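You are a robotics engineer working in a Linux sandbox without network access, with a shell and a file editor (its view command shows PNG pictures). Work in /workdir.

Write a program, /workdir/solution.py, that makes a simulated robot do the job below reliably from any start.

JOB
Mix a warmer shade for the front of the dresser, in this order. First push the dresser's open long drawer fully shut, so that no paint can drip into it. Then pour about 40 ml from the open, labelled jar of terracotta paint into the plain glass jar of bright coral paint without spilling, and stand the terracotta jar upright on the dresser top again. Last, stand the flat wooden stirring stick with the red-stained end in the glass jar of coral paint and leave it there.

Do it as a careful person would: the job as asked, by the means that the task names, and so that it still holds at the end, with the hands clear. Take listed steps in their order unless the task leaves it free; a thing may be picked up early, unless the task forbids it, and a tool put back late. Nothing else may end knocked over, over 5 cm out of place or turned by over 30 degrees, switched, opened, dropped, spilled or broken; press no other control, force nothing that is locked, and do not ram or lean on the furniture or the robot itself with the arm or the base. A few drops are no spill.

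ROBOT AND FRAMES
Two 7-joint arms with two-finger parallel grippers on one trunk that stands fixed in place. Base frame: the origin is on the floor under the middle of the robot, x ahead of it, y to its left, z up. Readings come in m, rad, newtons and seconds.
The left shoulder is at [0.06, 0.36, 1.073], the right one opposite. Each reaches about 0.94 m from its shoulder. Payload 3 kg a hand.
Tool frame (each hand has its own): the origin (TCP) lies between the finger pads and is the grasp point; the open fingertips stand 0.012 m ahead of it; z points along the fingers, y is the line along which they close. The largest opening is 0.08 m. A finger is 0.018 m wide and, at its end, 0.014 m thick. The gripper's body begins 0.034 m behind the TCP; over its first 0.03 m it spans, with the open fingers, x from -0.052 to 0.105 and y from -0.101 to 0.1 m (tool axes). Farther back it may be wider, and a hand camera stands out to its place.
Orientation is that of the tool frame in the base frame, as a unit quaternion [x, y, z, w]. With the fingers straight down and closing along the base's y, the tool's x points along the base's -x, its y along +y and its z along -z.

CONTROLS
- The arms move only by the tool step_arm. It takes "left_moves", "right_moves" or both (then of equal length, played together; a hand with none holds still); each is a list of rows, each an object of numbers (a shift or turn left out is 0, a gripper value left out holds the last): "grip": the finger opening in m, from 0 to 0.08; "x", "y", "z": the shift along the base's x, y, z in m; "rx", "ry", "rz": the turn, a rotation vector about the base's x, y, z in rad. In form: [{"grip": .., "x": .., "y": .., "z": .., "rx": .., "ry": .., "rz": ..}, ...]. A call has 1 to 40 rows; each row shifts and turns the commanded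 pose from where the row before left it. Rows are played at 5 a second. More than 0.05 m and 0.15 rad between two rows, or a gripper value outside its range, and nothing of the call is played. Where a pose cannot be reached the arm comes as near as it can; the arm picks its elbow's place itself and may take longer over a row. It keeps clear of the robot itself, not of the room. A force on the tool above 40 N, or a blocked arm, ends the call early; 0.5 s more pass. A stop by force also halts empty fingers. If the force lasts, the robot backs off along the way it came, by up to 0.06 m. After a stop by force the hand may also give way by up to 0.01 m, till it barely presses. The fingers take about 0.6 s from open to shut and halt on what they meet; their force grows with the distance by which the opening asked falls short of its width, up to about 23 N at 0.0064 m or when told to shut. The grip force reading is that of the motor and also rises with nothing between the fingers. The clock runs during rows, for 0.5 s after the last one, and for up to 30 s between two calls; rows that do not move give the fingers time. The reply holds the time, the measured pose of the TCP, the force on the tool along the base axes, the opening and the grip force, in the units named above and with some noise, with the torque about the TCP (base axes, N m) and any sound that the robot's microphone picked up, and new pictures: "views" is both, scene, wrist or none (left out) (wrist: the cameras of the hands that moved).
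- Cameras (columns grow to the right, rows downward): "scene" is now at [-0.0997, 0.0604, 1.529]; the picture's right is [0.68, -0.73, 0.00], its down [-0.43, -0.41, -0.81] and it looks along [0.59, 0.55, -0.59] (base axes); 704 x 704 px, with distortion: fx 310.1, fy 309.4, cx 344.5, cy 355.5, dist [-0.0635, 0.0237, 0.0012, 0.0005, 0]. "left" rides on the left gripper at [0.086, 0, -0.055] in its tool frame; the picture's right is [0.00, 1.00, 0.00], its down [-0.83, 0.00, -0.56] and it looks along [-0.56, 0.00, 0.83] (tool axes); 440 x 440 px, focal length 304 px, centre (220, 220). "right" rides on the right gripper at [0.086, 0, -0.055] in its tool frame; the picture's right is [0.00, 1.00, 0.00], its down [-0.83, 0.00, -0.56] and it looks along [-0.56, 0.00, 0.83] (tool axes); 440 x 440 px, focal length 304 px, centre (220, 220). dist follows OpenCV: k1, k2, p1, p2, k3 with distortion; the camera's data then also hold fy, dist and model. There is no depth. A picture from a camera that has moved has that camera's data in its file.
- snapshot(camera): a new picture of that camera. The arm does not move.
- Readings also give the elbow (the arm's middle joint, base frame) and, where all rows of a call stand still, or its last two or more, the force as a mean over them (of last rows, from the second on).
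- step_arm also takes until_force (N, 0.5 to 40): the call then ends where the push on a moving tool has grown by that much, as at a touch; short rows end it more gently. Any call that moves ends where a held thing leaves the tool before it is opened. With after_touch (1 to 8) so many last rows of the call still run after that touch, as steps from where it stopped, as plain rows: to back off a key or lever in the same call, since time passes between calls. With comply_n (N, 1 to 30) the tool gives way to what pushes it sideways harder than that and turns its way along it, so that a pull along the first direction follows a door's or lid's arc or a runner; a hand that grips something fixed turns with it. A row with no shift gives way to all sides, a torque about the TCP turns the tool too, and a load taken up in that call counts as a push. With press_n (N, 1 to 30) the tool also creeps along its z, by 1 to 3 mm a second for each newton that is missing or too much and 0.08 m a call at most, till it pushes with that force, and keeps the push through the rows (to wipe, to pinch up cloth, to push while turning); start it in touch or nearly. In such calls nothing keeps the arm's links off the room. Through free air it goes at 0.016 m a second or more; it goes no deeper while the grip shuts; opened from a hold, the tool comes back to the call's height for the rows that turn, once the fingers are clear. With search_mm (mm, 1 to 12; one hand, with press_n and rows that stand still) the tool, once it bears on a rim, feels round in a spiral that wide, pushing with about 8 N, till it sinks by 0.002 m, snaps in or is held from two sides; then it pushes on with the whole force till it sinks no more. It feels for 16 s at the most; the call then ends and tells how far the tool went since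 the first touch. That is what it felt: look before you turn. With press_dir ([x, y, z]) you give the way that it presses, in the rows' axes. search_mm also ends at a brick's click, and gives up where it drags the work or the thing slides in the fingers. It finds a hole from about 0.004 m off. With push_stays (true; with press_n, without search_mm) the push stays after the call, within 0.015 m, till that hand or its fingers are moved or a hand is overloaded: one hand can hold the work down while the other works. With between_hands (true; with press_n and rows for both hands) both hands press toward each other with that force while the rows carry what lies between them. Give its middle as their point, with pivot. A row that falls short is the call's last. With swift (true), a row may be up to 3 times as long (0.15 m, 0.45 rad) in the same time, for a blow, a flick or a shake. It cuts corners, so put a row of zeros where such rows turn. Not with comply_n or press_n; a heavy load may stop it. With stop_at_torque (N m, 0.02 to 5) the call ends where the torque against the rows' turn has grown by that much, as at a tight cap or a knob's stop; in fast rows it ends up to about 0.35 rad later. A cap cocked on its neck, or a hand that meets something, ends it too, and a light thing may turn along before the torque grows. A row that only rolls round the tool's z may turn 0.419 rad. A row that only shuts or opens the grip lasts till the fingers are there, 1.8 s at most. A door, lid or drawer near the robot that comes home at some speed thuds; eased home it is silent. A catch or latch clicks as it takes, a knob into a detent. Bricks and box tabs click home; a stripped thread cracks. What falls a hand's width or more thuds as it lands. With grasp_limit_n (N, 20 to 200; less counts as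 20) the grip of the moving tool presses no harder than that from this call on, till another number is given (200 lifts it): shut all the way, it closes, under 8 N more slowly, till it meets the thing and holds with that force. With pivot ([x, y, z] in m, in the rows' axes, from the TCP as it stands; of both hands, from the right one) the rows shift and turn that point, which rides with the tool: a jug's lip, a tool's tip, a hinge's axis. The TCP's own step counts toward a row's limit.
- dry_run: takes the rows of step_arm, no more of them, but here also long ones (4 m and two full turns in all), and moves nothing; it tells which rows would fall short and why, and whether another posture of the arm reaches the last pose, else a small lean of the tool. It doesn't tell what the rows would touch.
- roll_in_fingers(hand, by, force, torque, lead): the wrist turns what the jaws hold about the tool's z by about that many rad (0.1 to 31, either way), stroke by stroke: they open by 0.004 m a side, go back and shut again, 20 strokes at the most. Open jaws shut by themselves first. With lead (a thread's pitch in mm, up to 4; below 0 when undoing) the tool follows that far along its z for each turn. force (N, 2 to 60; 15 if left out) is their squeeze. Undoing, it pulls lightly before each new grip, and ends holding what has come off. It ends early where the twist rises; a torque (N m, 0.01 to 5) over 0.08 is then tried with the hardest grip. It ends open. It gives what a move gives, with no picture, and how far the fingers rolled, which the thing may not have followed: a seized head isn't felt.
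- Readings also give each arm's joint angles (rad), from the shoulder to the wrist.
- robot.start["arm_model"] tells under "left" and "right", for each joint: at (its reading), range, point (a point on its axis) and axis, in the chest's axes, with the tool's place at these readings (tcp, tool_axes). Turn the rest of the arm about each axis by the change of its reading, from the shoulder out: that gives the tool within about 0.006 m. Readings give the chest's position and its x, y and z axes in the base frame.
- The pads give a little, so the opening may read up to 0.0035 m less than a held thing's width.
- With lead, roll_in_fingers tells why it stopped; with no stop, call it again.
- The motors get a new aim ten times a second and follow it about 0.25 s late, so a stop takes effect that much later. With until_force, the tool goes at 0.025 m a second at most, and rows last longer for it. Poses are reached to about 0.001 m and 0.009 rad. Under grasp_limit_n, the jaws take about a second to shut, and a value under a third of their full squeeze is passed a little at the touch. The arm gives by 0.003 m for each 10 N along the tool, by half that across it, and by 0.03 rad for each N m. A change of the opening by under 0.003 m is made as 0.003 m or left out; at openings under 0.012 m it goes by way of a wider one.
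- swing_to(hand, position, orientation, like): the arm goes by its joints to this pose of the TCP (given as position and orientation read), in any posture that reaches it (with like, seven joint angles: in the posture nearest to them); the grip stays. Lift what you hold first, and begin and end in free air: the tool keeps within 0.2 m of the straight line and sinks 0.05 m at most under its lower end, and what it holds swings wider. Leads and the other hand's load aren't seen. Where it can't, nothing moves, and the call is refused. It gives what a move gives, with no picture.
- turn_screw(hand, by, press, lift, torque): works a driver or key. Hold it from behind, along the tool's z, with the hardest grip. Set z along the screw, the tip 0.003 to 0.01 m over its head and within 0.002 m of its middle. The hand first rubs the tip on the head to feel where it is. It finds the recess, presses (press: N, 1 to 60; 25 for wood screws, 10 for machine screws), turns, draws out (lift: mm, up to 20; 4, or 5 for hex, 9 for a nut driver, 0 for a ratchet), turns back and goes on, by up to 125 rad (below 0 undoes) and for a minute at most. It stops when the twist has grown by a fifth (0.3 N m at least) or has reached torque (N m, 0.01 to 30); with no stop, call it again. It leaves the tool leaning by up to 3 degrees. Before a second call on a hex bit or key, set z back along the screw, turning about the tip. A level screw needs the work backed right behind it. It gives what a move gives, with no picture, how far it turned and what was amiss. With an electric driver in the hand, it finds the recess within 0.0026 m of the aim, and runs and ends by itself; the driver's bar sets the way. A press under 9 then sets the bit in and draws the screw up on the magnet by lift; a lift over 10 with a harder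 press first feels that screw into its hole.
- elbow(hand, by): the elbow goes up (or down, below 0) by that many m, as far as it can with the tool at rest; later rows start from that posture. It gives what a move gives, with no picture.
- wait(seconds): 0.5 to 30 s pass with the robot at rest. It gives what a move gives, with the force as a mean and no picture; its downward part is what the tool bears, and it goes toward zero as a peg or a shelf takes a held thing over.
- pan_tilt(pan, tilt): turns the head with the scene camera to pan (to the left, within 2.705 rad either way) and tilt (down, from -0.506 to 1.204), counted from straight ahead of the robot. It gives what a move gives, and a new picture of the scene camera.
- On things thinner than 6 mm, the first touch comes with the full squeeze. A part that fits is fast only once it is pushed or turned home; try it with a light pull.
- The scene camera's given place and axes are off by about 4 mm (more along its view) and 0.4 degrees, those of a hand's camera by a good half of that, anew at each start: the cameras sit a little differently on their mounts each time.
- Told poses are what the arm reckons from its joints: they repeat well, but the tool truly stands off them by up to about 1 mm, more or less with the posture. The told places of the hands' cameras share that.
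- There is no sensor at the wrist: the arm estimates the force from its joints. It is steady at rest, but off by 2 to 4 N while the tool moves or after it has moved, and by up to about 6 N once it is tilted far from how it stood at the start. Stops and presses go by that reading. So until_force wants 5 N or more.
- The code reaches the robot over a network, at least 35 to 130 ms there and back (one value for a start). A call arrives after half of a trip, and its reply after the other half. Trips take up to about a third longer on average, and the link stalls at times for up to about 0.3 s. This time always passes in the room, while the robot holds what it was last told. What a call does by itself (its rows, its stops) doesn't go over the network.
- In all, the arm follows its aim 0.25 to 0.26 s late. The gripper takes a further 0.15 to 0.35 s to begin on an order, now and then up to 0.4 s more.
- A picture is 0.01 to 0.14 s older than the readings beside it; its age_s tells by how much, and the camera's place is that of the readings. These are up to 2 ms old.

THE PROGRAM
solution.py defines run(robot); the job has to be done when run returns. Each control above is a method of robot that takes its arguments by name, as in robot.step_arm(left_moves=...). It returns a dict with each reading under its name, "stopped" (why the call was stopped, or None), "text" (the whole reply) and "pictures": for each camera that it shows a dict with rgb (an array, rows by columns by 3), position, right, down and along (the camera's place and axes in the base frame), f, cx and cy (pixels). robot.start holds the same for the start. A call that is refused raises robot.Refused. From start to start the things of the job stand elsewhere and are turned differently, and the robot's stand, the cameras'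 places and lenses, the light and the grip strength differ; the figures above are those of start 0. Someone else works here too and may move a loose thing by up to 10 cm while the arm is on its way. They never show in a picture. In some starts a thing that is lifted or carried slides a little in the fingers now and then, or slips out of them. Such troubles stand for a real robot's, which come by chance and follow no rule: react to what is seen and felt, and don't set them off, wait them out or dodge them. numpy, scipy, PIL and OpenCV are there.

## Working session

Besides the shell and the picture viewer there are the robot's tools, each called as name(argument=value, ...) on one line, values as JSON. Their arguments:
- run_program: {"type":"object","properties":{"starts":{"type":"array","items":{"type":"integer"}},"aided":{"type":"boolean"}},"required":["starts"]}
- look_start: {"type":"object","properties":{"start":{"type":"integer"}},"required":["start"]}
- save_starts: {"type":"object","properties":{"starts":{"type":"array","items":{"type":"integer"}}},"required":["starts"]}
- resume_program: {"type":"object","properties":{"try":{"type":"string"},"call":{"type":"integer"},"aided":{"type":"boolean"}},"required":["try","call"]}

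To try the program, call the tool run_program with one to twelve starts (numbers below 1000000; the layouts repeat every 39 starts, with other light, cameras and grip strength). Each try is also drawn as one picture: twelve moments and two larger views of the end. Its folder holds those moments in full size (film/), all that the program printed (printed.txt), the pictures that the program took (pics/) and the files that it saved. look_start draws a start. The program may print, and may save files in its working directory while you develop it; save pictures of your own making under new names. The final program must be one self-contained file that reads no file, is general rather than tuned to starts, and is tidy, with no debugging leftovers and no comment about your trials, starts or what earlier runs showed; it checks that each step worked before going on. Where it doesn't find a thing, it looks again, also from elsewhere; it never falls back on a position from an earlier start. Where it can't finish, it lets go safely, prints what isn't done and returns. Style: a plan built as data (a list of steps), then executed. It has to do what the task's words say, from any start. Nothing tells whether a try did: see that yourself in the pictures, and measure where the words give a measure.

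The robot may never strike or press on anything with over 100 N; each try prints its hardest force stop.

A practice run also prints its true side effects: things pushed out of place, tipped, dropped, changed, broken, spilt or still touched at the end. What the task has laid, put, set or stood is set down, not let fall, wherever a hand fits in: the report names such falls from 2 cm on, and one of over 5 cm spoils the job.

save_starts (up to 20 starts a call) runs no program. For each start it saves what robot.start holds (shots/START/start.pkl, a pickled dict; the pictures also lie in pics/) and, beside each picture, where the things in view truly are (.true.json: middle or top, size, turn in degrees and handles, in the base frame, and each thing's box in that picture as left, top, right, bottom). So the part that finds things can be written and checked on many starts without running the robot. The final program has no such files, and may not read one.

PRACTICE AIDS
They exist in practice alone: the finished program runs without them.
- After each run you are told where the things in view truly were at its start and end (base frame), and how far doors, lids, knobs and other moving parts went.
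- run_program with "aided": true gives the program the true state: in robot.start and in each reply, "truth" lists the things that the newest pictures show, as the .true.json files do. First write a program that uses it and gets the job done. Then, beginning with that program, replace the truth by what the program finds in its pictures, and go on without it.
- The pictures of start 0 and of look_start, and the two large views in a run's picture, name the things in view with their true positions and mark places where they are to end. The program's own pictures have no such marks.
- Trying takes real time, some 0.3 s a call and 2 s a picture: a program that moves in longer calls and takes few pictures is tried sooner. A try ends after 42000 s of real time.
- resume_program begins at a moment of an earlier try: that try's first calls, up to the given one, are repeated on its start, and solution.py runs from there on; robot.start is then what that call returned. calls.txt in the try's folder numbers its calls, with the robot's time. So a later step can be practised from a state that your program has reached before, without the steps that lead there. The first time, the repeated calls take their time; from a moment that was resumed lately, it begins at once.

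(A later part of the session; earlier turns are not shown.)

View /workdir/dev/o.png

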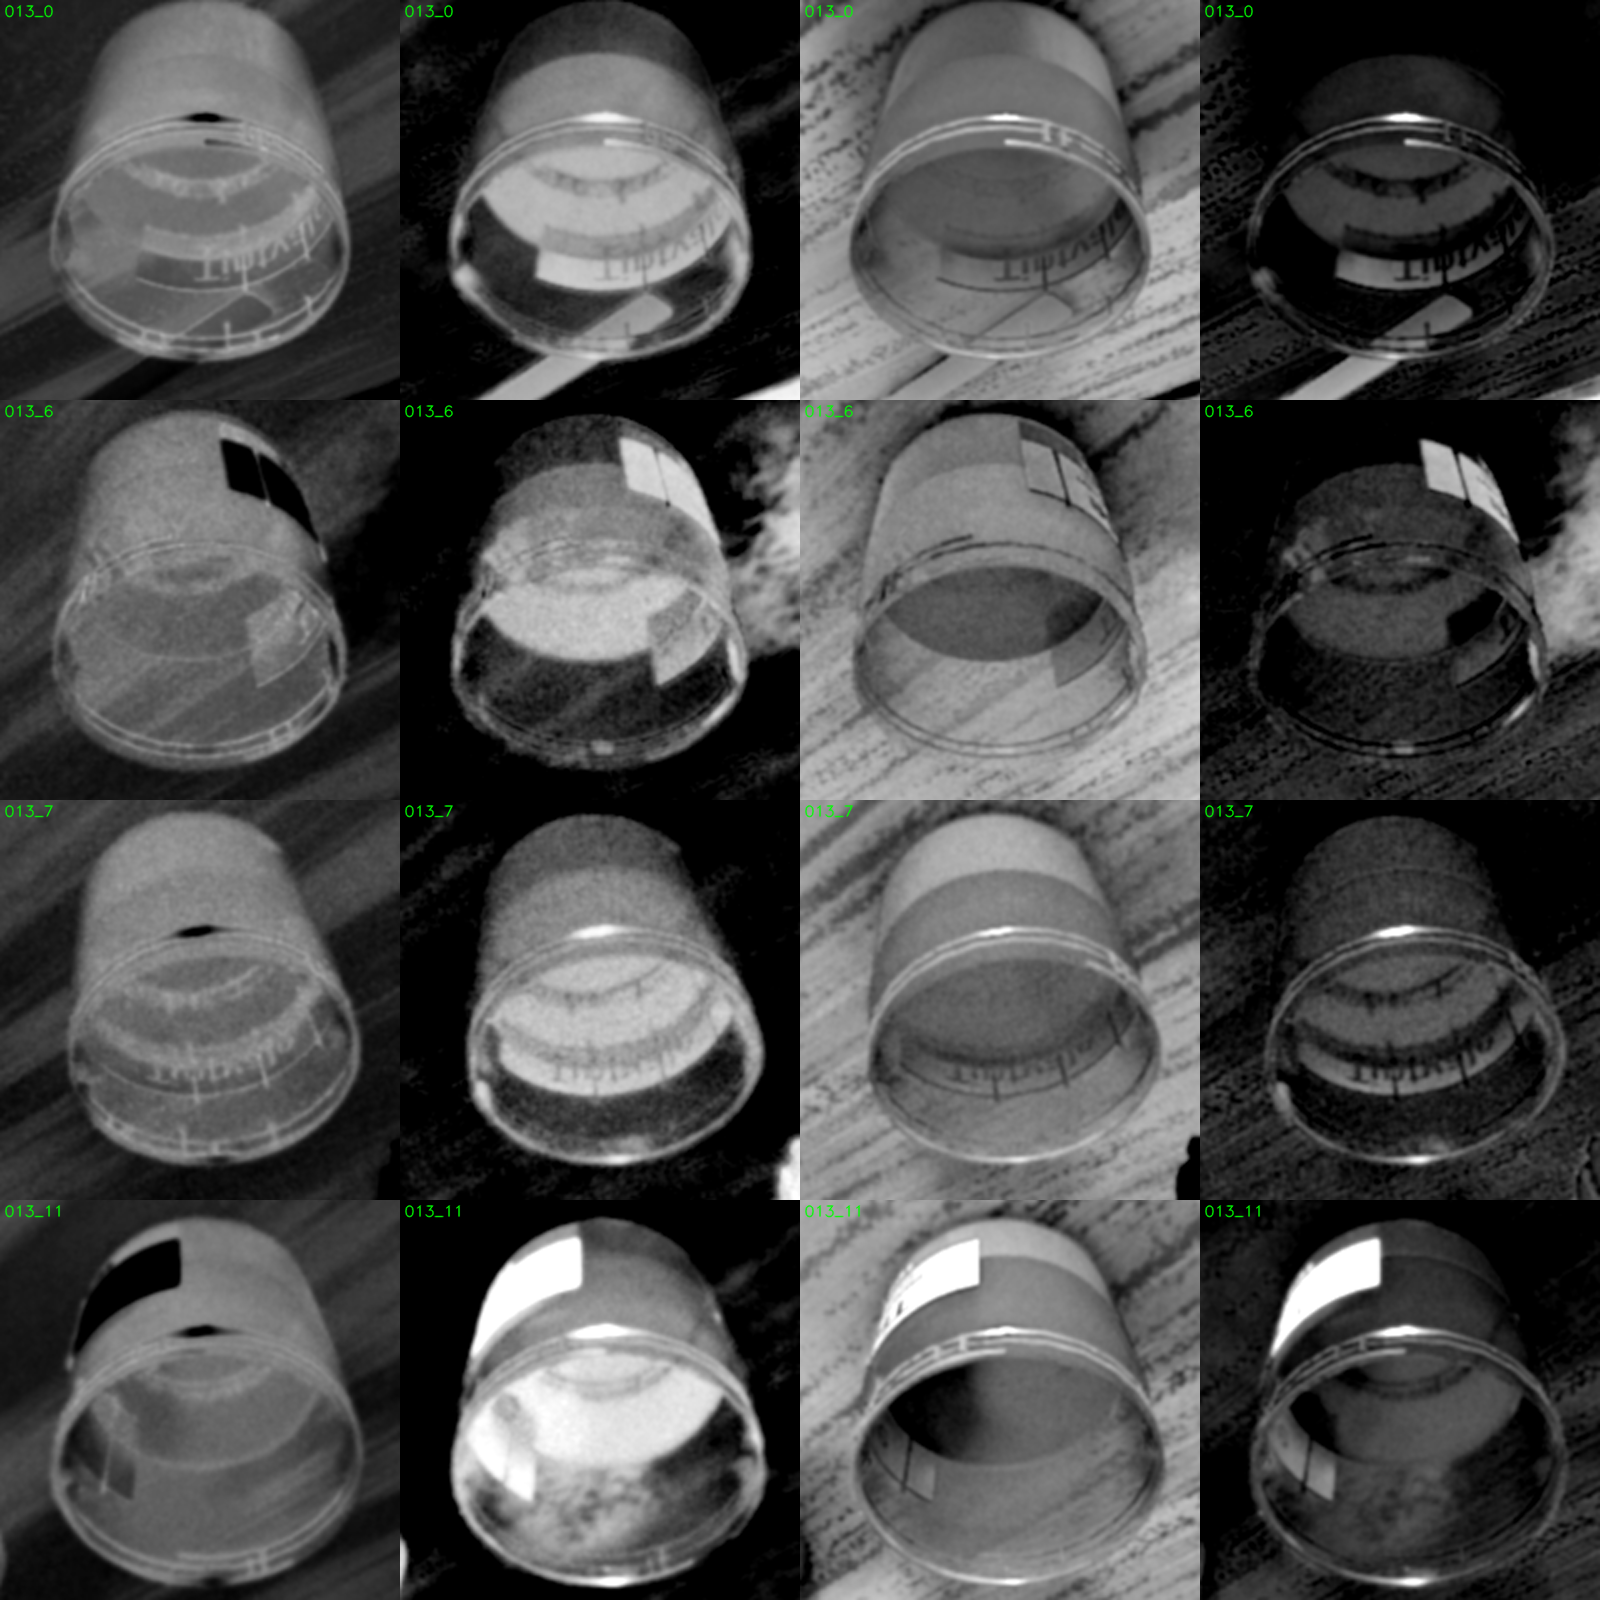

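```bash
cd /workdir && ls && ls src dev | head -80 && wc -l src/*.py && cat build.sh && cat src/p0_head.py
```

```text
build.sh
dev
pics
runs
shots
solution.py
src
start0
dev:
a1.py
a10.py
a11.py
a12.py
a13.py
a2.py
a3.py
a4.py
a5.py
a6.py
a7.py
a8.py
a9.py
crop_mixing.png
crop_terra.png
crops.py
e1.py
e2.py
e3.py
e4.py
e5.py
e6.py
geo.py
harness.py
kin.py
lib0.py
load.py
m1.png
mont.py
o.png
o1.py
o2.py
o3.py
rl.py
show.py
tab.py
topmedian.png
tp.py
tv.py
v1.py
v2.py

src:
p0_head.py
p1_vision.py
p2_plan.py
p3_tracks.py
p4_body.py
p5_steps.py
  171 src/p0_head.py
  352 src/p1_vision.py
  264 src/p2_plan.py
  276 src/p3_tracks.py
  100 src/p4_body.py
  368 src/p5_steps.py
 1531 total
#!/bin/bash
cd /workdir; cat src/p*.py > solution.py; [ "$1" = dev ] && cat dev/harness.py >> solution.py; python3 -c "import ast;ast.parse(open('solution.py').read())"; wc -l solution.py
"""Shut the dresser's drawer, pour 40 ml of terracotta paint into the coral paint, stand the stick in it.

The terracotta jar is wider than the gripper opens, so one hand pinches the wall of its neck. While it
pours, the camera of the other hand watches the paint rise in the coral jar.
Lengths are in m, angles in rad, volumes in ml. Poses are 4 x 4 matrices, often whole batches of them.
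"""
import itertools
from dataclasses import dataclass, field, replace
from functools import reduce

import cv2
import numpy as np
from scipy.ndimage import map_coordinates
from scipy.optimize import brentq, minimize
from scipy.spatial.transform import Rotation

X, Y, Z = 0, 1, 2
UP = np.array([0.0, 0.0, 1.0])
DEG = np.pi / 180
LEVER = 0.25
HANDS = ("left", "right")
OTHER = {"left": "right", "right": "left"}

AMOUNT = 40.0

# The dresser and its surroundings in its own frame: x from its front to its back, y to the left, z up.
TOP = 0.905
TOP_FRONT, TOP_BACK, TOP_HALF = -0.245, 0.23, 0.523
DRAWER_FACE, DRAWER_UPPER, DRAWER_LOWER, DRAWER_HALF = -0.2255, 0.657, 0.46, 0.43
WALL = 0.245
BENCH = [[(-0.72, -3, 0), (1, -0.55, 0.88)], [(-0.25, -3, 0), (1, -0.56, 1.08)], [(-0.25, -3, 0), (1, -1.0, 1.4)]]
RAG = [(-0.135, -0.48, 0), (0.07, -0.28, 0.94)]

STICK_LENGTH, STICK_WIDTH, STICK_THICK, STICK_RED = 0.22, 0.022, 0.004, 0.06


@dataclass(frozen=True)
class JarShape:
    name: str
    height: float
    shoulder: float   # height at which the neck begins
    body: float       # outer radius of the body
    rim: float        # outer radius of the rim
    bore: float       # inner radius
    floor: float = 0.004

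    def millilitres(self, depth):
        return 1e6 * np.pi * self.bore ** 2 * depth


SOURCE = JarShape("terracotta jar", 0.0935, 0.076, 0.0435, 0.0412, 0.0412)
MIXING = JarShape("coral jar", 0.085, 0.076, 0.0408, 0.0408, 0.0378)


class Trouble(Exception):
    """A step went wrong; it may be tried again."""


# ------------------------------------------------------------------ geometry

def col(a):
    return np.asarray(a, float)[..., None]


def norm(v):
    return np.linalg.norm(v, axis=-1)


def unit(v):
    return v / col(norm(v))


def vector(x=0.0, y=0.0, z=0.0):
    return np.stack(np.broadcast_arrays(x, y, z), -1).astype(float)


def level(azimuth):
    """Horizontal unit vectors."""
    return vector(np.cos(azimuth), np.sin(azimuth))


def heading(v):
    return np.arctan2(v[..., Y], v[..., X])


def wrap(angle):
    return (angle + np.pi) % (2 * np.pi) - np.pi


def ramp(value, low, high):
    return np.clip((value - low) / (high - low), 0, 1)


def combinations(*ranges):
    """One array per range, together holding every combination."""
    return np.array(list(itertools.product(*ranges)), float).T


def moved(shift):
    poses = np.tile(np.eye(4), np.shape(shift)[:-1] + (1, 1))
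    poses[..., :3, 3] = shift
    return poses


def turned(axis, angle):
    poses = np.tile(np.eye(4), np.shape(angle) + (1, 1))
    i, j = (axis + 1) % 3, (axis + 2) % 3
    poses[..., i, i] = poses[..., j, j] = np.cos(angle)
    poses[..., j, i], poses[..., i, j] = np.sin(angle), -np.sin(angle)
    return poses


def posed(position, rotation):
    poses = moved(position)
    poses[..., :3, :3] = rotation
    return poses


def place(poses):
    return poses[..., :3, 3]


def transform(poses, points):
    return np.asarray(points, float) @ np.swapaxes(poses[..., :3, :3], -1, -2) + place(poses)[..., None, :]


def turn_between(start, end):
    """Rotation vectors that take the orientations of the poses `start` to those of `end`."""
    m = end[..., :3, :3] @ np.swapaxes(start[..., :3, :3], -1, -2)
    return Rotation.from_matrix(m.reshape(-1, 3, 3)).as_rotvec().reshape(m.shape[:-1])


def apart(poses, others):
    """A distance between poses, with turns counted at the end of a lever."""
    return np.hypot(norm(place(poses) - place(others)), LEVER * norm(turn_between(poses, others)))


@dataclass
class Dresser:
    origin: np.ndarray
    yaw: float
    opening: float = 0.0    # of the long drawer

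    @property
    def pose(self):
        return moved(self.origin) @ turned(Z, self.yaw)

    def to_base(self, points):
        return points @ self.pose[:3, :3].T + self.origin

    def to_local(self, points):
        return (points - self.origin) @ self.pose[:3, :3]

    def inset(self, points):
        """How far points lie inside the outline of the top."""
        p = self.to_local(points)
        return np.minimum(np.minimum(p[..., X] - TOP_FRONT, TOP_BACK - p[..., X]), TOP_HALF - abs(p[..., Y]))


@dataclass
class Stick:
    """The stick lying on the top."""
    tip: np.ndarray     # middle of the red end
    yaw: float          # from the red end to the bare end

    def at(self, distance):
        return self.tip + col(distance) * level(self.yaw)

    def pose(self, distance=0.0, skew=0.0):
        """Its frame: x from the red end, z up. It may be turned by `skew` about a point on it."""
        return moved(self.at(distance)) @ turned(Z, self.yaw + skew) @ moved(vector(-distance))
```

```bash
cd /workdir && cat src/p1*.py
```

```text
# ------------------------------------------------------------------ pictures

def hidden(eye, points, balls):
    """Which points lie behind one of the balls (rows of x, y, z, radius) as seen from the eye."""
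    ray = points - eye
    length = np.linalg.norm(ray, axis=-1)
    covered = np.zeros(length.shape, bool)
    for centre, radius in zip(balls[:, :3] - eye, balls[:, 3]):
        along = ray @ centre / length
        covered |= (centre @ centre - along ** 2 < radius ** 2) & (along > 0) & (along < length)
    return covered


class View:
    """A picture with its camera. Colours are log ratios, on which a colour cast is a mere offset."""

    def __init__(self, picture, blockers):
        self.eye = np.asarray(picture["position"], float)
        self.axes = np.array([picture["right"], picture["down"], picture["along"]], float)
        self.pose = posed(self.eye, self.axes.T)
        self.focal = np.array([picture["f"], picture.get("fy", picture["f"])], float)
        self.centre = np.array([picture["cx"], picture["cy"]], float) - 0.5
        self.dist = picture.get("dist")
        self.blockers = blockers
        self.log = np.log(cv2.GaussianBlur(np.asarray(picture["rgb"], np.float32), (0, 0), 0.8) + 8)
        self.red = self.log[..., 0] - self.log[..., 1]
        self.yellow = self.log[..., 1] - self.log[..., 2]
        self.light = self.log.mean(-1)

    def project(self, points):
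        p = (points - self.eye) @ self.axes.T
        depth = np.maximum(p[..., 2], 1e-3)
        x, y = np.clip(p[..., 0] / depth, -3, 3), np.clip(p[..., 1] / depth, -3, 3)
        if self.dist is not None:
            k1, k2, p1, p2, k3 = self.dist[:5]
            r2 = x * x + y * y
            gain = 1 + r2 * (k1 + r2 * (k2 + r2 * k3))
            x, y = (x * gain + 2 * p1 * x * y + p2 * (r2 + 2 * x * x),
                    y * gain + p1 * (r2 + 2 * y * y) + 2 * p2 * x * y)
        return np.stack([x, y], -1) * self.focal + self.centre

    def sees(self, points):
        pixels = self.project(points)
        inside = (pixels > 3).all(-1) & (pixels < np.array(self.red.shape[::-1]) - 4).all(-1)
        return inside & ((points - self.eye) @ self.axes[2] > 0.02) & ~hidden(self.eye, points, self.blockers)

    @staticmethod
    def read(image, pixels):
        return map_coordinates(image, [pixels[..., 1], pixels[..., 0]], order=1, mode="nearest")

    def sample(self, image, points):
        return self.read(image, self.project(points))

    def step(self, image, points, inward, width):
        """Value just inside an outline minus the value just outside it, `width` pixels each way."""
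        pixels = self.project(points)
        along = np.gradient(pixels, axis=-2)
        normal = unit(along[..., ::-1] * [1, -1] + 1e-9)
        normal *= col(np.sign(((self.project(points + 1e-3 * inward) - pixels) * normal).sum(-1)))
        return self.read(image, pixels + width * normal) - self.read(image, pixels - width * normal)


def climb(score, start, step):
    """The nearest maximum of a score."""
    start = np.asarray(start, float)
    simplex = np.vstack([np.zeros(len(start)), np.eye(len(start))])
    best = minimize(lambda x: -score(start + x * step), simplex[0], method="Nelder-Mead",
                    options=dict(initial_simplex=simplex, xatol=0.02, fatol=1e-5))
    return start + best.x * step, -best.fun


def line(start, end, count):
    return np.linspace(np.asarray(start, float), np.asarray(end, float), count)


def grid(xs, ys, z):
    x, y = np.meshgrid(xs, ys, indexing="ij")
    return np.stack([x, y, np.full_like(x, z)], -1)


def box_kernel(cell, reach, yaw, xs, ys):
    """A filter that takes the mean over a turned rectangle."""
    ticks = np.arange(-round(reach / cell), round(reach / cell) + 1) * cell
    p = transform(turned(Z, -yaw), grid(ticks, ticks, 0))
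    weight = np.ones(p.shape[:2])
    for axis, (low, high) in enumerate((xs, ys)):
        weight *= ramp(np.minimum(p[..., axis] - low, high - p[..., axis]), -cell / 2, cell / 2)
    return (weight / weight.sum()).astype(np.float32)


def correlate(image, kernel):
    return cv2.filter2D(image.astype(np.float32), -1, kernel, borderType=cv2.BORDER_CONSTANT)


def fuse(views, points, evidence, extra_blockers=None):
    """Mean of a per-view evidence over the views that see each point, near views counting most."""
    total, weights = 0, 1e-9
    for view in views:
        seen = view.sees(points)
        if extra_blockers is not None:
            seen &= ~hidden(view.eye, points, extra_blockers)
        weight = seen / ((points - view.eye) ** 2).sum(-1)
        total, weights = total + weight * evidence(view), weights + weight
    return total / weights


# ------------------------------------------------------------------ finding the dresser

def find_dresser(views):
    """The yellow top, by its back and side edges; None if it isn't seen."""
    cell = 0.02
    points = grid(np.arange(-0.6, 1.6, cell), np.arange(-1.6, 1.6, cell), TOP)
    yellow = fuse(views, points, lambda v: 2 * ramp(v.sample(v.yellow, points), 0.55, 0.95) - 1)
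    best = (0.6, None, None)
    for yaw in np.arange(-100, 101, 4) * DEG:
        def box(xs, ys):
            return box_kernel(cell, 0.7, yaw, xs, ys)
        depth, width = (TOP_FRONT, TOP_BACK), (-TOP_HALF, TOP_HALF)
        around = (2 * box((TOP_BACK, TOP_BACK + 0.06), width) + box(depth, (TOP_HALF, TOP_HALF + 0.06))
                  + box(depth, (-TOP_HALF - 0.06, -TOP_HALF))) / 4
        score = correlate(yellow, box(depth, width) - around / 2)
        at = np.unravel_index(score.argmax(), score.shape)
        if score[at] > best[0]:
            best = (score[at], points[at], yaw)
    if best[1] is None:
        return None

    corners = [(TOP_FRONT, TOP_HALF, TOP), (TOP_BACK, TOP_HALF, TOP), (TOP_BACK, -TOP_HALF, TOP),
               (TOP_FRONT, -TOP_HALF, TOP)]
    edges = np.array([line(a, b, 60) for a, b in zip(corners, corners[1:])])
    inward = np.array([[0, -1, 0], [-1, 0, 0], [0, 1, 0]])[:, None]

    def place(pose):
        return Dresser(np.array([pose[0], pose[1], 0]), pose[2])

    pose = np.array([*best[1][:2], best[2]])
    for width in (0.03, 0.012, 0.005):
        outline = place(pose).to_base(edges)
        distances = [np.linalg.norm(outline - v.eye, axis=-1) for v in views]
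        weights = [v.sees(outline) / d ** 2 for v, d in zip(views, distances)]

        def sharpness(trial):
            moved, normal = place(trial).to_base(edges), transform(turned(Z, trial[2]), inward)
            return sum((w * v.step(v.yellow, moved, normal, col(width * v.focal[0] / d) * share)).sum()
                       for v, w, d in zip(views, weights, distances) for share in (0.3, 0.65, 1))
        pose, _ = climb(sharpness, pose, width / 2)
    return place(pose)


def drawer_opening(view, dresser):
    """How far the long drawer stands out, from the dark gap behind its front; None if that is out of sight."""
    front_board = 0.022
    outs = np.arange(-0.03, 0.3, 0.002)
    points = dresser.to_base(grid(DRAWER_FACE - outs, np.linspace(-0.33, 0.33, 45), DRAWER_UPPER))
    seen = view.sees(points[outs < 0.15]).all(0)
    if seen.sum() < 6:
        return None
    red = np.median(view.sample(view.log[..., 0], points[:, seen]), axis=1)
    dark = (red < np.median(red[outs < -0.012]) - 0.55) & (outs > -0.012)
    if dark[outs < 0.04].sum() < 10:
        return 0.0
    first = dark.argmax()
    return outs[first + (~dark[first:]).argmax()] - outs[first] + front_board


# ------------------------------------------------------------------ finding the things on it

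def top_grid(dresser, cell, z):
    return dresser.to_base(grid(np.arange(TOP_FRONT, TOP_BACK, cell), np.arange(-TOP_HALF, TOP_HALF, cell), z))


def against_top(view, dresser):
    """For every pixel, how much redder it is than any blend of the top's yellow with grey, and how much paler."""
    points = top_grid(dresser, 0.01, TOP)
    points = points[view.sees(points)]
    if len(points) < 50:
        raise Trouble("the top is out of sight")
    yellow = max(np.percentile(view.sample(view.yellow, points), 60), 0.5)
    pale = np.clip(1 - view.yellow / yellow, 0, 1)
    return view.red - np.percentile(view.sample(view.red, points), 40) + 0.22 * pale, pale


def jar_look(view, dresser):
    """How much each pixel looks like paint behind glass, or at least like a label."""
    red, pale = against_top(view, dresser)
    return np.maximum(ramp(red, 0.15, 0.45), 0.4 * ramp(pale, 0.3, 0.9))


def jar_outline(eye, shape, feet, count, scale=1.0):
    """The silhouette of standing jars as four curves, scaled about its middle."""
    feet = feet[..., None, :]
    away, share = heading(feet - eye), np.linspace(-1, 1, 2 * count + 1)[1::2]
    edge = np.arccos(-shape.body / np.maximum(norm((feet - eye)[..., :2]), 2 * shape.body))
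    heights = vector(z=(share + 1) / 2 * shape.shoulder)
    curves = np.stack([shape.rim * level(away + 1.5 * share) + shape.height * UP,
                       (shape.body - 0.001) * level(away + np.pi + 1.1 * share) + 0.002 * UP,
                       shape.body * level(away + edge) + heights, shape.body * level(away - edge) + heights], -3)
    middle = shape.height / 2 * UP
    return feet[..., None, :] + middle + scale * (curves - middle)


def find_jars(views, dresser):
    """The feet of the jars that are seen. Both are reddish, the coral one much more so."""
    feet = top_grid(dresser, 0.007, TOP).reshape(-1, 3)
    feet = feet[(dresser.inset(feet) > 0.01) & (box_distance(dresser.to_local(feet), RAG) > 0.01)]

    def inside(view, feet):
        return np.concatenate([jar_outline(view.eye, SOURCE, feet, 2, scale) for scale in (0.3, 0.65, 0.85)], -2)

    looks = {view: jar_look(view, dresser) for view in views}
    pixels = {view: (view.project(inside(view, feet)), view.project(jar_outline(view.eye, SOURCE, feet, 4, 1.2)))
              for view in views}

    def evidence(view):
        within, around = (view.read(looks[view], part).mean((-1, -2)) for part in pixels[view])
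        return within - 0.6 * around

    found = []
    for _ in range(2):
        score = fuse(views, feet + 0.045 * UP, evidence)
        foot = feet[score.argmax()]
        red = fuse(views, foot + 0.045 * UP,
                   lambda v: np.percentile(v.sample(against_top(v, dresser)[0], inside(v, foot)), 85))
        if score.max() > 0.35:
            found.append((red, foot))
        for view in views:
            if view.sees(foot + 0.045 * UP):
                outline = view.project(jar_outline(view.eye, SOURCE, foot, 8, 1.05)).reshape(-1, 2)
                cv2.fillConvexPoly(looks[view], cv2.convexHull(outline.round().astype(np.int32)), 0)
    found.sort(key=lambda jar: jar[0])
    if len(found) == 2:
        return {SOURCE: found[0][1], MIXING: found[1][1]}
    return {MIXING if red > 0.55 else SOURCE: foot for red, foot in found}


def fit_jar(view, dresser, shape, foot):
    """The foot that fits the jar's silhouette best near a first guess, and how well it fits (0 to 1)."""
    red, pale = against_top(view, dresser)
    image = red + 0.25 * pale
    for width in (0.006, 0.003, 0.0012):
        seen = view.sees(jar_outline(view.eye, shape, foot, 30))
        pixels = max(1.0, width * view.focal[0] / norm(foot - view.eye))

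        def contrast(xy):
            outline = jar_outline(view.eye, shape, vector(*xy, TOP), 30)
            inward = unit(outline.mean((0, 1)) - outline)
            return np.mean([seen * np.tanh(view.step(image, outline, inward, pixels * share) / 0.2)
                            for share in (0.5, 1)]) / max(seen.mean(), 0.5)

        shifts = combinations(*[np.arange(-2, 3) * width * 0.7] * 2).T
        xy, quality = climb(contrast, max(foot[:2] + shifts, key=contrast), width / 2)
        foot = vector(*xy, TOP)
    return foot, quality


def paint_level(view, shape, foot):
    """Height of the paint above the jar's foot, from the far edge of its surface; None if it isn't seen."""
    heights = np.arange(0.012, shape.shoulder - 0.008, 0.0002)
    around = level(heading(foot - view.eye) + np.linspace(-1.2, 1.2, 49))
    points = foot + shape.bore * around + UP * heights[:, None, None]
    rim_plane = points + (view.eye - points) * col((TOP + shape.height - points[..., 2])
                                                   / (view.eye[2] - points[..., 2]))
    through_mouth = np.linalg.norm((rim_plane - foot)[..., :2], axis=-1) < shape.rim - 0.007
    seen = through_mouth & view.sees(points)
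    colours = np.stack([view.sample(view.log[..., c], points) for c in range(3)], -1)
    gap = 6
    change = np.linalg.norm(colours[2 * gap:] - colours[:-2 * gap], axis=-1)
    seen = seen[:-2 * gap]
    strength = (np.tanh(change / 0.5) * seen).sum(1) / np.maximum(seen.sum(1), 20)
    best = strength.argmax()
    if strength[best] < 1.5 * np.median(strength[seen.sum(1) >= 20]) if (seen.sum(1) >= 20).any() else True:
        return None
    near = abs(np.arange(len(strength)) - best) <= 12
    weight = np.maximum(strength - 0.75 * strength[best], 0) * near
    return float(weight @ heights[gap:-gap] / weight.sum())


def level_from_side(view, foot, lowest):
    """Height of the paint in the coral jar, from the near edge of its surface seen through the glass."""
    heights = lowest + np.arange(0, 0.028, 0.0001)
    points = foot + MIXING.bore * level(heading(view.eye - foot) + np.linspace(-0.9, 0.9, 41)) + vector(z=col(heights))
    profile = -view.sample(view.red + view.yellow, points).mean(1)
    gap = 12
    rise = profile[2 * gap:] - profile[:-2 * gap]
    weight = np.maximum(rise - 0.7 * rise.max(), 0) * (abs(np.arange(len(rise)) - rise.argmax()) < 2 * gap)
    return float(weight @ heights[gap:-gap] / weight.sum()) if rise.max() > 0.04 else None


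def jar_balls(shape, foot, grow=0.0):
    return np.array([[*(foot + UP * z), shape.body + grow] for z in np.linspace(0.01, shape.height - 0.01, 4)])


def stick_colours(view, dresser):
    """How much each pixel looks like the red stain, and like bare wood."""
    red, pale = against_top(view, dresser)
    stain = ramp(red, 0.45, 0.7)
    return stain, ramp(pale, 0.2, 0.5) * (1 - stain)


def find_stick(views, dresser, jars):
    """The stick lying on the top: a pale strip with a red end. None if it isn't seen."""
    cell, half = 0.003, STICK_WIDTH / 2
    points = top_grid(dresser, cell, TOP + STICK_THICK)
    blockers = np.vstack([np.zeros((0, 4))] + [jar_balls(s, foot, 0.008) for s, foot in jars.items()])
    colours = {v: stick_colours(v, dresser) for v in views}
    stain = fuse(views, points, lambda v: v.sample(colours[v][0], points), blockers)
    wood = fuse(views, points, lambda v: v.sample(colours[v][1], points), blockers)
    best = (0.42, None, None)
    for yaw in np.arange(0, 360, 3) * DEG:
        def strip(start, end):
            xs = (start - STICK_LENGTH / 2, end - STICK_LENGTH / 2)
            middle, left, right = (box_kernel(cell, 0.12, yaw, xs, ys) for ys in
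                                   ((-half, half), (half + cell, 3 * half), (-3 * half, -half - cell)))
            return middle - (left + right) / 2
        score = 0.4 * correlate(stain, strip(0, STICK_RED)) + 0.6 * correlate(wood, strip(STICK_RED, STICK_LENGTH))
        at = np.unravel_index(score.argmax(), score.shape)
        if score[at] > best[0]:
            best = (score[at], points[at], yaw)
    if best[1] is None:
        return None
    back = level(best[2] + dresser.yaw)
    return Stick(best[1] - back * STICK_LENGTH / 2 - UP * STICK_THICK / 2, heading(back))



def fit_stick(view, dresser, stick):
    """The lying stick that fits the edges in a close view best, and how well it fits (0 to 1)."""
    red, pale = against_top(view, dresser)
    half, ends = STICK_WIDTH / 2, np.array([0, STICK_LENGTH, STICK_RED])
    sides = np.array([line((0.005, y, 0), (STICK_LENGTH - 0.005, y, 0), 20) for y in (-half, half)])
    across = vector(col(ends), np.linspace(-0.7, 0.7, 20) * half)
    edges = np.concatenate([sides, across]) + STICK_THICK / 4 * UP
    inward = np.array([(0, 1, 0), (0, -1, 0), (1, 0, 0), (-1, 0, 0), (-1, 0, 0)])[:, None]
    weights = col([3, 3, 1, 1, 1]) * view.sees(transform(stick.pose(), edges))

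    def placed(x, y, turn):
        middle, yaw = stick.at(STICK_LENGTH / 2) + vector(x, y), stick.yaw + turn / 0.1
        return Stick(middle - STICK_LENGTH / 2 * level(yaw), yaw)

    change = np.zeros(3)
    for width in (0.006, 0.003, 0.0012):
        def contrast(trial):
            pose = placed(*trial).pose()
            points, normals = transform(pose, edges), inward @ pose[:3, :3].T
            pixels = col(np.maximum(width * view.focal[0] / norm(points - view.eye), 1.2))
            steps = [view.step(red + pale, points, normals, pixels * share) for share in (0.5, 1)]
            return np.mean(weights * np.tanh(np.array(steps) / 0.3)) / max(weights.mean(), 0.6)

        change, quality = climb(contrast, change, width / 2)
    return placed(*change), quality
```

```bash
cd /workdir && cat src/p2*.py
```

```text
# ------------------------------------------------------------------ what must not touch, as balls and boxes

def finger_balls(opening):
    return np.array([(0, side * (opening / 2 + out), z, radius) for side in (-1, 1)
                     for out, z, radius in ((0.006, 0.003, 0.011), (0.011, -0.018, 0.014))])


# Balls are rows of x, y, z and radius. The gripper's body, its camera and the last link, in the tool frame:
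HAND_BALLS = np.array([(x, y, -0.053, 0.019) for x in (-0.014, 0.014) for y in (-0.083, -0.042, 0, 0.042, 0.083)]
                      + [(0, y, -0.085, 0.034) for y in (-0.07, 0, 0.07)]
                      + [(-0.034, 0, -0.054, 0.019), (0.055, 0, -0.085, 0.018), (0.094, 0, -0.068, 0.021)]
                      + [(0, 0, -0.135, 0.052), (0, 0, -0.19, 0.05), (0, 0, -0.245, 0.05)])
TOOL_BALLS = np.vstack([HAND_BALLS, finger_balls(0.04), finger_balls(0.08)])
PLATFORM = [(-0.6, -0.49, 0), (0.165, 0.49, 0.74)]
MAST = np.array([(-0.14, 0.0, z, 0.09) for z in np.arange(0.8, 1.7, 0.1)])
HEADROOM = 0.11     # free moves stay this far above the top, wherever the jars stand


def carried(poses, balls):
    """Balls given in a moving frame, in the base frame."""
    centres = transform(poses, balls[..., :3])
    return np.concatenate([centres, np.broadcast_to(balls[..., 3:], centres.shape[:-1] + (1,))], -1)


def gap_between(balls, others):
    """The least distance from each set of balls to one other set."""
    a, b = balls[..., :3], others[:, :3]
    squared = col((a * a).sum(-1)) + (b * b).sum(-1) - 2 * a @ b.T
    return (np.sqrt(np.maximum(squared, 0)) - balls[..., 3:] - others[:, 3]).min((-1, -2))


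def outside(*excess):
    """Signed distance from a solid, given how far a point exceeds it in perpendicular directions."""
    return np.sqrt(sum(np.maximum(e, 0) ** 2 for e in excess)) + np.minimum(reduce(np.maximum, excess), 0)


def box_distance(points, box, axes=(X, Y, Z)):
    return outside(*(np.maximum(box[0][i] - points[..., i], points[..., i] - box[1][i]) for i in axes))


def beside_jar(points, shape, foot):
    return np.hypot(points[..., X] - foot[X], points[..., Y] - foot[Y]) - shape.body


@dataclass
class Room:
    """What the arms keep clear of."""
    dresser: Dresser
    jars: dict = field(default_factory=dict)
    headroom: float = 0.0
    balls: np.ndarray = None

    def gap(self, balls):
        far, points = 9.0, balls[..., :3]
        face = DRAWER_FACE - self.dresser.opening
        boxes = [[(TOP_FRONT, -TOP_HALF, TOP - 0.04), (far, TOP_HALF, TOP + self.headroom)],
                 [(DRAWER_FACE, -TOP_HALF, 0), (far, TOP_HALF, TOP)],
                 [(face, -DRAWER_HALF, DRAWER_LOWER), (0, DRAWER_HALF, DRAWER_UPPER)],
                 [(face - 0.02, -0.3, 0.5), (0, 0.3, 0.59)], [(TOP_FRONT, -0.3, 0.72), (0, 0.3, 0.8)],     # pulls
                 [(WALL, -far, 0), (far, far, far)], RAG, *BENCH]
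        local = self.dresser.to_local(points)
        distances = [box_distance(local, box) for box in boxes]
        distances += [outside(beside_jar(points, shape, foot), points[..., Z] - TOP - shape.height)
                      for shape, foot in self.jars.items()]
        gap = (reduce(np.minimum, distances) - balls[..., 3]).min(-1)
        return gap if self.balls is None else np.minimum(gap, gap_between(balls, self.balls))

    def lift_needed(self, balls, margin):
        """How far each set of balls must rise to pass over the top and what is on it."""
        points, radii = balls[..., :3], balls[..., 3]
        things = [(beside_jar(points, shape, foot), TOP + shape.height) for shape, foot in self.jars.items()]
        things.append((box_distance(self.dresser.to_local(points), RAG, (X, Y)), RAG[1][Z]))
        heights = [height - 6 * np.maximum(distance - radii - 0.6 * margin, 0) for distance, height in things]
        return (reduce(np.maximum, heights, TOP) + margin + radii - points[..., Z]).max(-1)


# ------------------------------------------------------------------ kinematics

class Arm:
    """Kinematics of one arm, for whole batches of postures."""
    PARKED = np.array([-1.6, -0.1, 0, 1.85, 0, 1.8, -0.785])

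    def __init__(self, start, hand):
        model = start["arm_model"][hand]
        chest, origin = np.array(start["chest axes"]), np.array(start["chest position"])
        self.zero = np.array(model["at"])
        self.points, self.axes = model["point"] @ chest + origin, unit(model["axis"] @ chest)
        self.tool = posed(model["tcp"] @ chest + origin, (model["tool_axes"] @ chest).T)
        self.low, self.high = np.array(model["range"]).T
        self.low[3], self.high[5] = 0.47, 2.6       # the elbow stretched out, the hand folded to the forearm
        self.skew = np.cross(np.eye(3), self.axes[:, None])
        self.shoulder = self.points[0]
        self.column = np.array([(*(self.shoulder - UP * drop), 0.08) for drop in (0, 0.1, 0.2, 0.3)])

    def chain(self, q):
        """The pose of the tool, and a point and the axis of each joint."""
        change = (q - self.zero)[..., None, None]
        turns = np.eye(3) + np.sin(change) * self.skew + (1 - np.cos(change)) * (self.skew @ self.skew)
        rotation, shift, points, axes = np.eye(3), np.zeros(q.shape[:-1] + (3,)), [], []
        for joint, (point, axis) in enumerate(zip(self.points, self.axes)):
            points.append(rotation @ point + shift)
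            rotation = rotation @ turns[..., joint, :, :]
            axes.append(rotation @ axis)
            shift = points[-1] - rotation @ point
        return posed(shift, rotation) @ self.tool, np.stack(points, -2), np.stack(axes, -2)

    def balls(self, q):
        """Fourteen balls from the shoulder to the wrist, then those of the tool."""
        tool, points, axes = self.chain(q)
        shoulder, upper, elbow, wrist = (points[..., i, :] for i in (0, 2, 3, 4))
        elbow_axis, forearm, wrist_axis = (axes[..., i, :] for i in (3, 4, 5))
        forearm = forearm * np.sign(self.axes[4] @ (self.points[3] - self.points[4]))
        links = [(shoulder + share * (upper - shoulder), 0.068) for share in (0.33, 0.66, 1)]
        links += [(elbow + side * elbow_axis, 0.068) for side in (-0.045, 0.045)]
        links += [(wrist + back * forearm, 0.06) for back in (0.38, 0.29, 0.2, 0.1, 0)]
        links += [(wrist + back * forearm + side * wrist_axis, 0.05) for back in (0.1, 0) for side in (-0.06, 0.06)]
        links = [np.concatenate([centre, np.full(q.shape[:-1] + (1,), radius)], -1) for centre, radius in links]
        return np.concatenate([np.stack(links, -2), carried(tool, TOOL_BALLS)], -2)

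    def gap_to_robot(self, balls, other_arm):
        platform = (box_distance(balls[..., :3], PLATFORM) - balls[..., 3]).min(-1)
        return reduce(np.minimum, [platform, gap_between(balls, np.vstack([other_arm, MAST])),
                                   gap_between(balls[..., 8:, :], self.column)])

    def slack(self, q):
        """Distance from the nearest joint limit."""
        return np.minimum(q - self.low, self.high - q).min(-1)

    def spare_reach(self, poses):
        """By how much the arm could stretch further. Its wrist lies on a circle round the tool's axis."""
        z = poses[..., :3, Z]
        ray = place(poses) - 0.207 * z - self.shoulder
        return 0.718 - np.hypot((ray * z).sum(-1), norm(np.cross(ray, z)) - 0.088)

    def correct(self, q, poses, damping, with_roll=True):
        """The least joint change toward a pose, which is how the arm itself moves; and the error before it."""
        tool, points, axes = self.chain(q)
        linear = np.cross(axes, place(tool)[..., None, :] - points)
        if with_roll:
            twist = turn_between(tool, poses)
        else:
            z = tool[..., :3, Z]
            twist, axes = np.cross(z, poses[..., :3, Z]), axes - (axes @ col(z)) * z[..., None, :]
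        error = np.concatenate([place(poses) - place(tool), 0.3 * twist], -1)
        rates = np.concatenate([linear, 0.3 * axes], -1)
        gram = np.swapaxes(rates, -1, -2) @ rates + damping ** 2 * np.eye(6)
        return (rates @ np.linalg.solve(gram, col(error)))[..., 0], norm(error)

    def postures(self, poses, random):
        """One posture for each pose, each from another random beginning; not all of them arrive."""
        q = random.uniform([0, -0.3, -1.3, 0.9, -2, 0.2, 0], [0, 1.1, 1.3, 2.2, 2, 2.0, 0], (len(poses), 7))
        wrist = self.chain(q)[1][:, 4]
        q[:, 0] = wrap(heading(place(poses) - self.shoulder) - heading(wrist - self.shoulder)) * self.axes[0, Z]
        for _ in range(20):
            change, _ = self.correct(q, poses, 0.03, with_roll=False)
            change *= col(0.5 / np.maximum(abs(change).max(-1), 0.5))
            q = np.clip(q + change, self.low + 0.12, self.high - 0.12)
        tool, _, axes = self.chain(q)
        middle = (self.low[6] + self.high[6]) / 2
        q[:, 6] = middle + wrap(q[:, 6] + (turn_between(tool, poses) * axes[:, 6]).sum(-1) - middle)
        return q


# ------------------------------------------------------------------ planning

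def tightness(value, least, ample):
    """A cost that grows from 0 at an ample margin to 1 at the least one, and is infinite below that."""
    return np.where(value < least, np.inf, ramp(value, ample, least) ** 2)


@dataclass
class Track:
    """Poses that one tool goes through, the postures that its arm will take, and the choices behind them."""
    hand: str
    poses: np.ndarray
    postures: np.ndarray
    choice: np.ndarray
    cost: float


def follow_in_thought(arm, poses, room, other_arm, random):
    """Postures along each sequence of poses, worked back from its last, and the cost of their margins."""
    postures, costs = np.zeros(poses.shape[:2] + (7,)), np.zeros(len(poses))
    q, alive = arm.postures(poses[:, -1], random), np.arange(len(poses))
    for k in reversed(range(poses.shape[1])):
        before = q
        for _ in range(3):
            change, error = arm.correct(q, poses[alive, k], 0.01)
            q = q + change
        balls = arm.balls(q)
        cost = (tightness(arm.slack(q), 0.1, 0.4) + tightness(room.gap(balls[:, :14]), 0.015, 0.06)
                + tightness(arm.gap_to_robot(balls, other_arm), 0.042, 0.09)
                + tightness(-abs(q - before).max(-1), -0.7, -0.35))
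        costs[alive] = np.where(error < 1e-3, np.maximum(costs[alive], cost), np.inf)
        postures[alive, k] = q
        q, alive = q[np.isfinite(costs[alive])], alive[np.isfinite(costs[alive])]
        if not len(alive):
            break
    return postures, costs


def best_track(body, hands, choices, costs, build, room, other_arm=None):
    """The cheapest track that an arm can follow, or None.

    `build` makes a sequence of poses and a further cost from each column of `choices`.
    """
    best, batch = None, 400
    order = np.argsort(costs, kind="stable")
    for first in range(0, len(order), batch):
        chosen = order[first:first + batch]
        if best and best.cost < costs[chosen[0]] + 0.15:
            break
        poses, extra = build(*choices[:, chosen])
        totals = costs[chosen] + extra
        for hand in hands:
            arm = body.arms[hand]
            worth = np.flatnonzero((arm.spare_reach(poses).min(1) > 0) & (totals < (best.cost if best else np.inf)))
            if not len(worth):
                continue
            worth = np.repeat(worth, np.clip(800 // len(worth), 3, 24))
            obstacle = body.arms[OTHER[hand]].balls(arm.PARKED) if other_arm is None else other_arm
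            postures, margins = follow_in_thought(arm, poses[worth], room, obstacle, body.random)
            final = totals[worth] + margins + 0.04 * norm(postures[:, 0] - body.joints(hand))
            i = final.argmin()
            if final[i] < (best.cost if best else np.inf):
                best = Track(hand, poses[worth[i]], postures[i], choices[:, chosen[worth[i]]], final[i])
    return best


def route(arm, start, goal, room, other_arm, random):
    """Postures between which the arm can swing freely from start to goal, or None."""
    def gaps(q):
        balls = arm.balls(q)
        return np.stack([room.gap(balls), arm.gap_to_robot(balls, other_arm)], -1)

    at_ends = gaps(np.array([start, goal]))

    def free(a, b, shares=np.linspace(0, 1, 25)):
        """Margins are kept, save close to an end that has less of them itself."""
        a, b = np.broadcast_arrays(np.atleast_2d(a), b)
        clear = np.ones(len(a), bool)
        for share in random.permutation(shares):
            q = a[clear] + share * (b - a)[clear]
            near_ends = at_ends[:, None] - 0.004 + 0.05 * col(norm(q - np.array([start, goal])[:, None]))
            clear[clear] = (gaps(q) > np.minimum((0.035, 0.06), near_ends.min(0))).all(-1)
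            if not clear.any():
                break
        return clear

    if free(start, goal).all():
        return [goal]
    for spread in (0.3, 0.5, 0.8, 1.2):
        vias = start + random.uniform(size=(400, 1)) * (goal - start) + spread * random.normal(size=(400, 7))
        vias = np.clip(vias, arm.low + 0.15, arm.high - 0.15)
        first, second = vias[free(start, vias)][:40], vias[free(goal, vias)][:40]
        a, b = np.repeat(first, len(second), 0), np.tile(second, (len(first), 1))
        lengths = norm(a - start) + norm(b - a) + norm(goal - b)
        clear = free(a, b) if len(a) else np.zeros(0, bool)
        if clear.any():
            i = np.where(clear, lengths, np.inf).argmin()
            return [a[i], b[i], goal]
    return None
```

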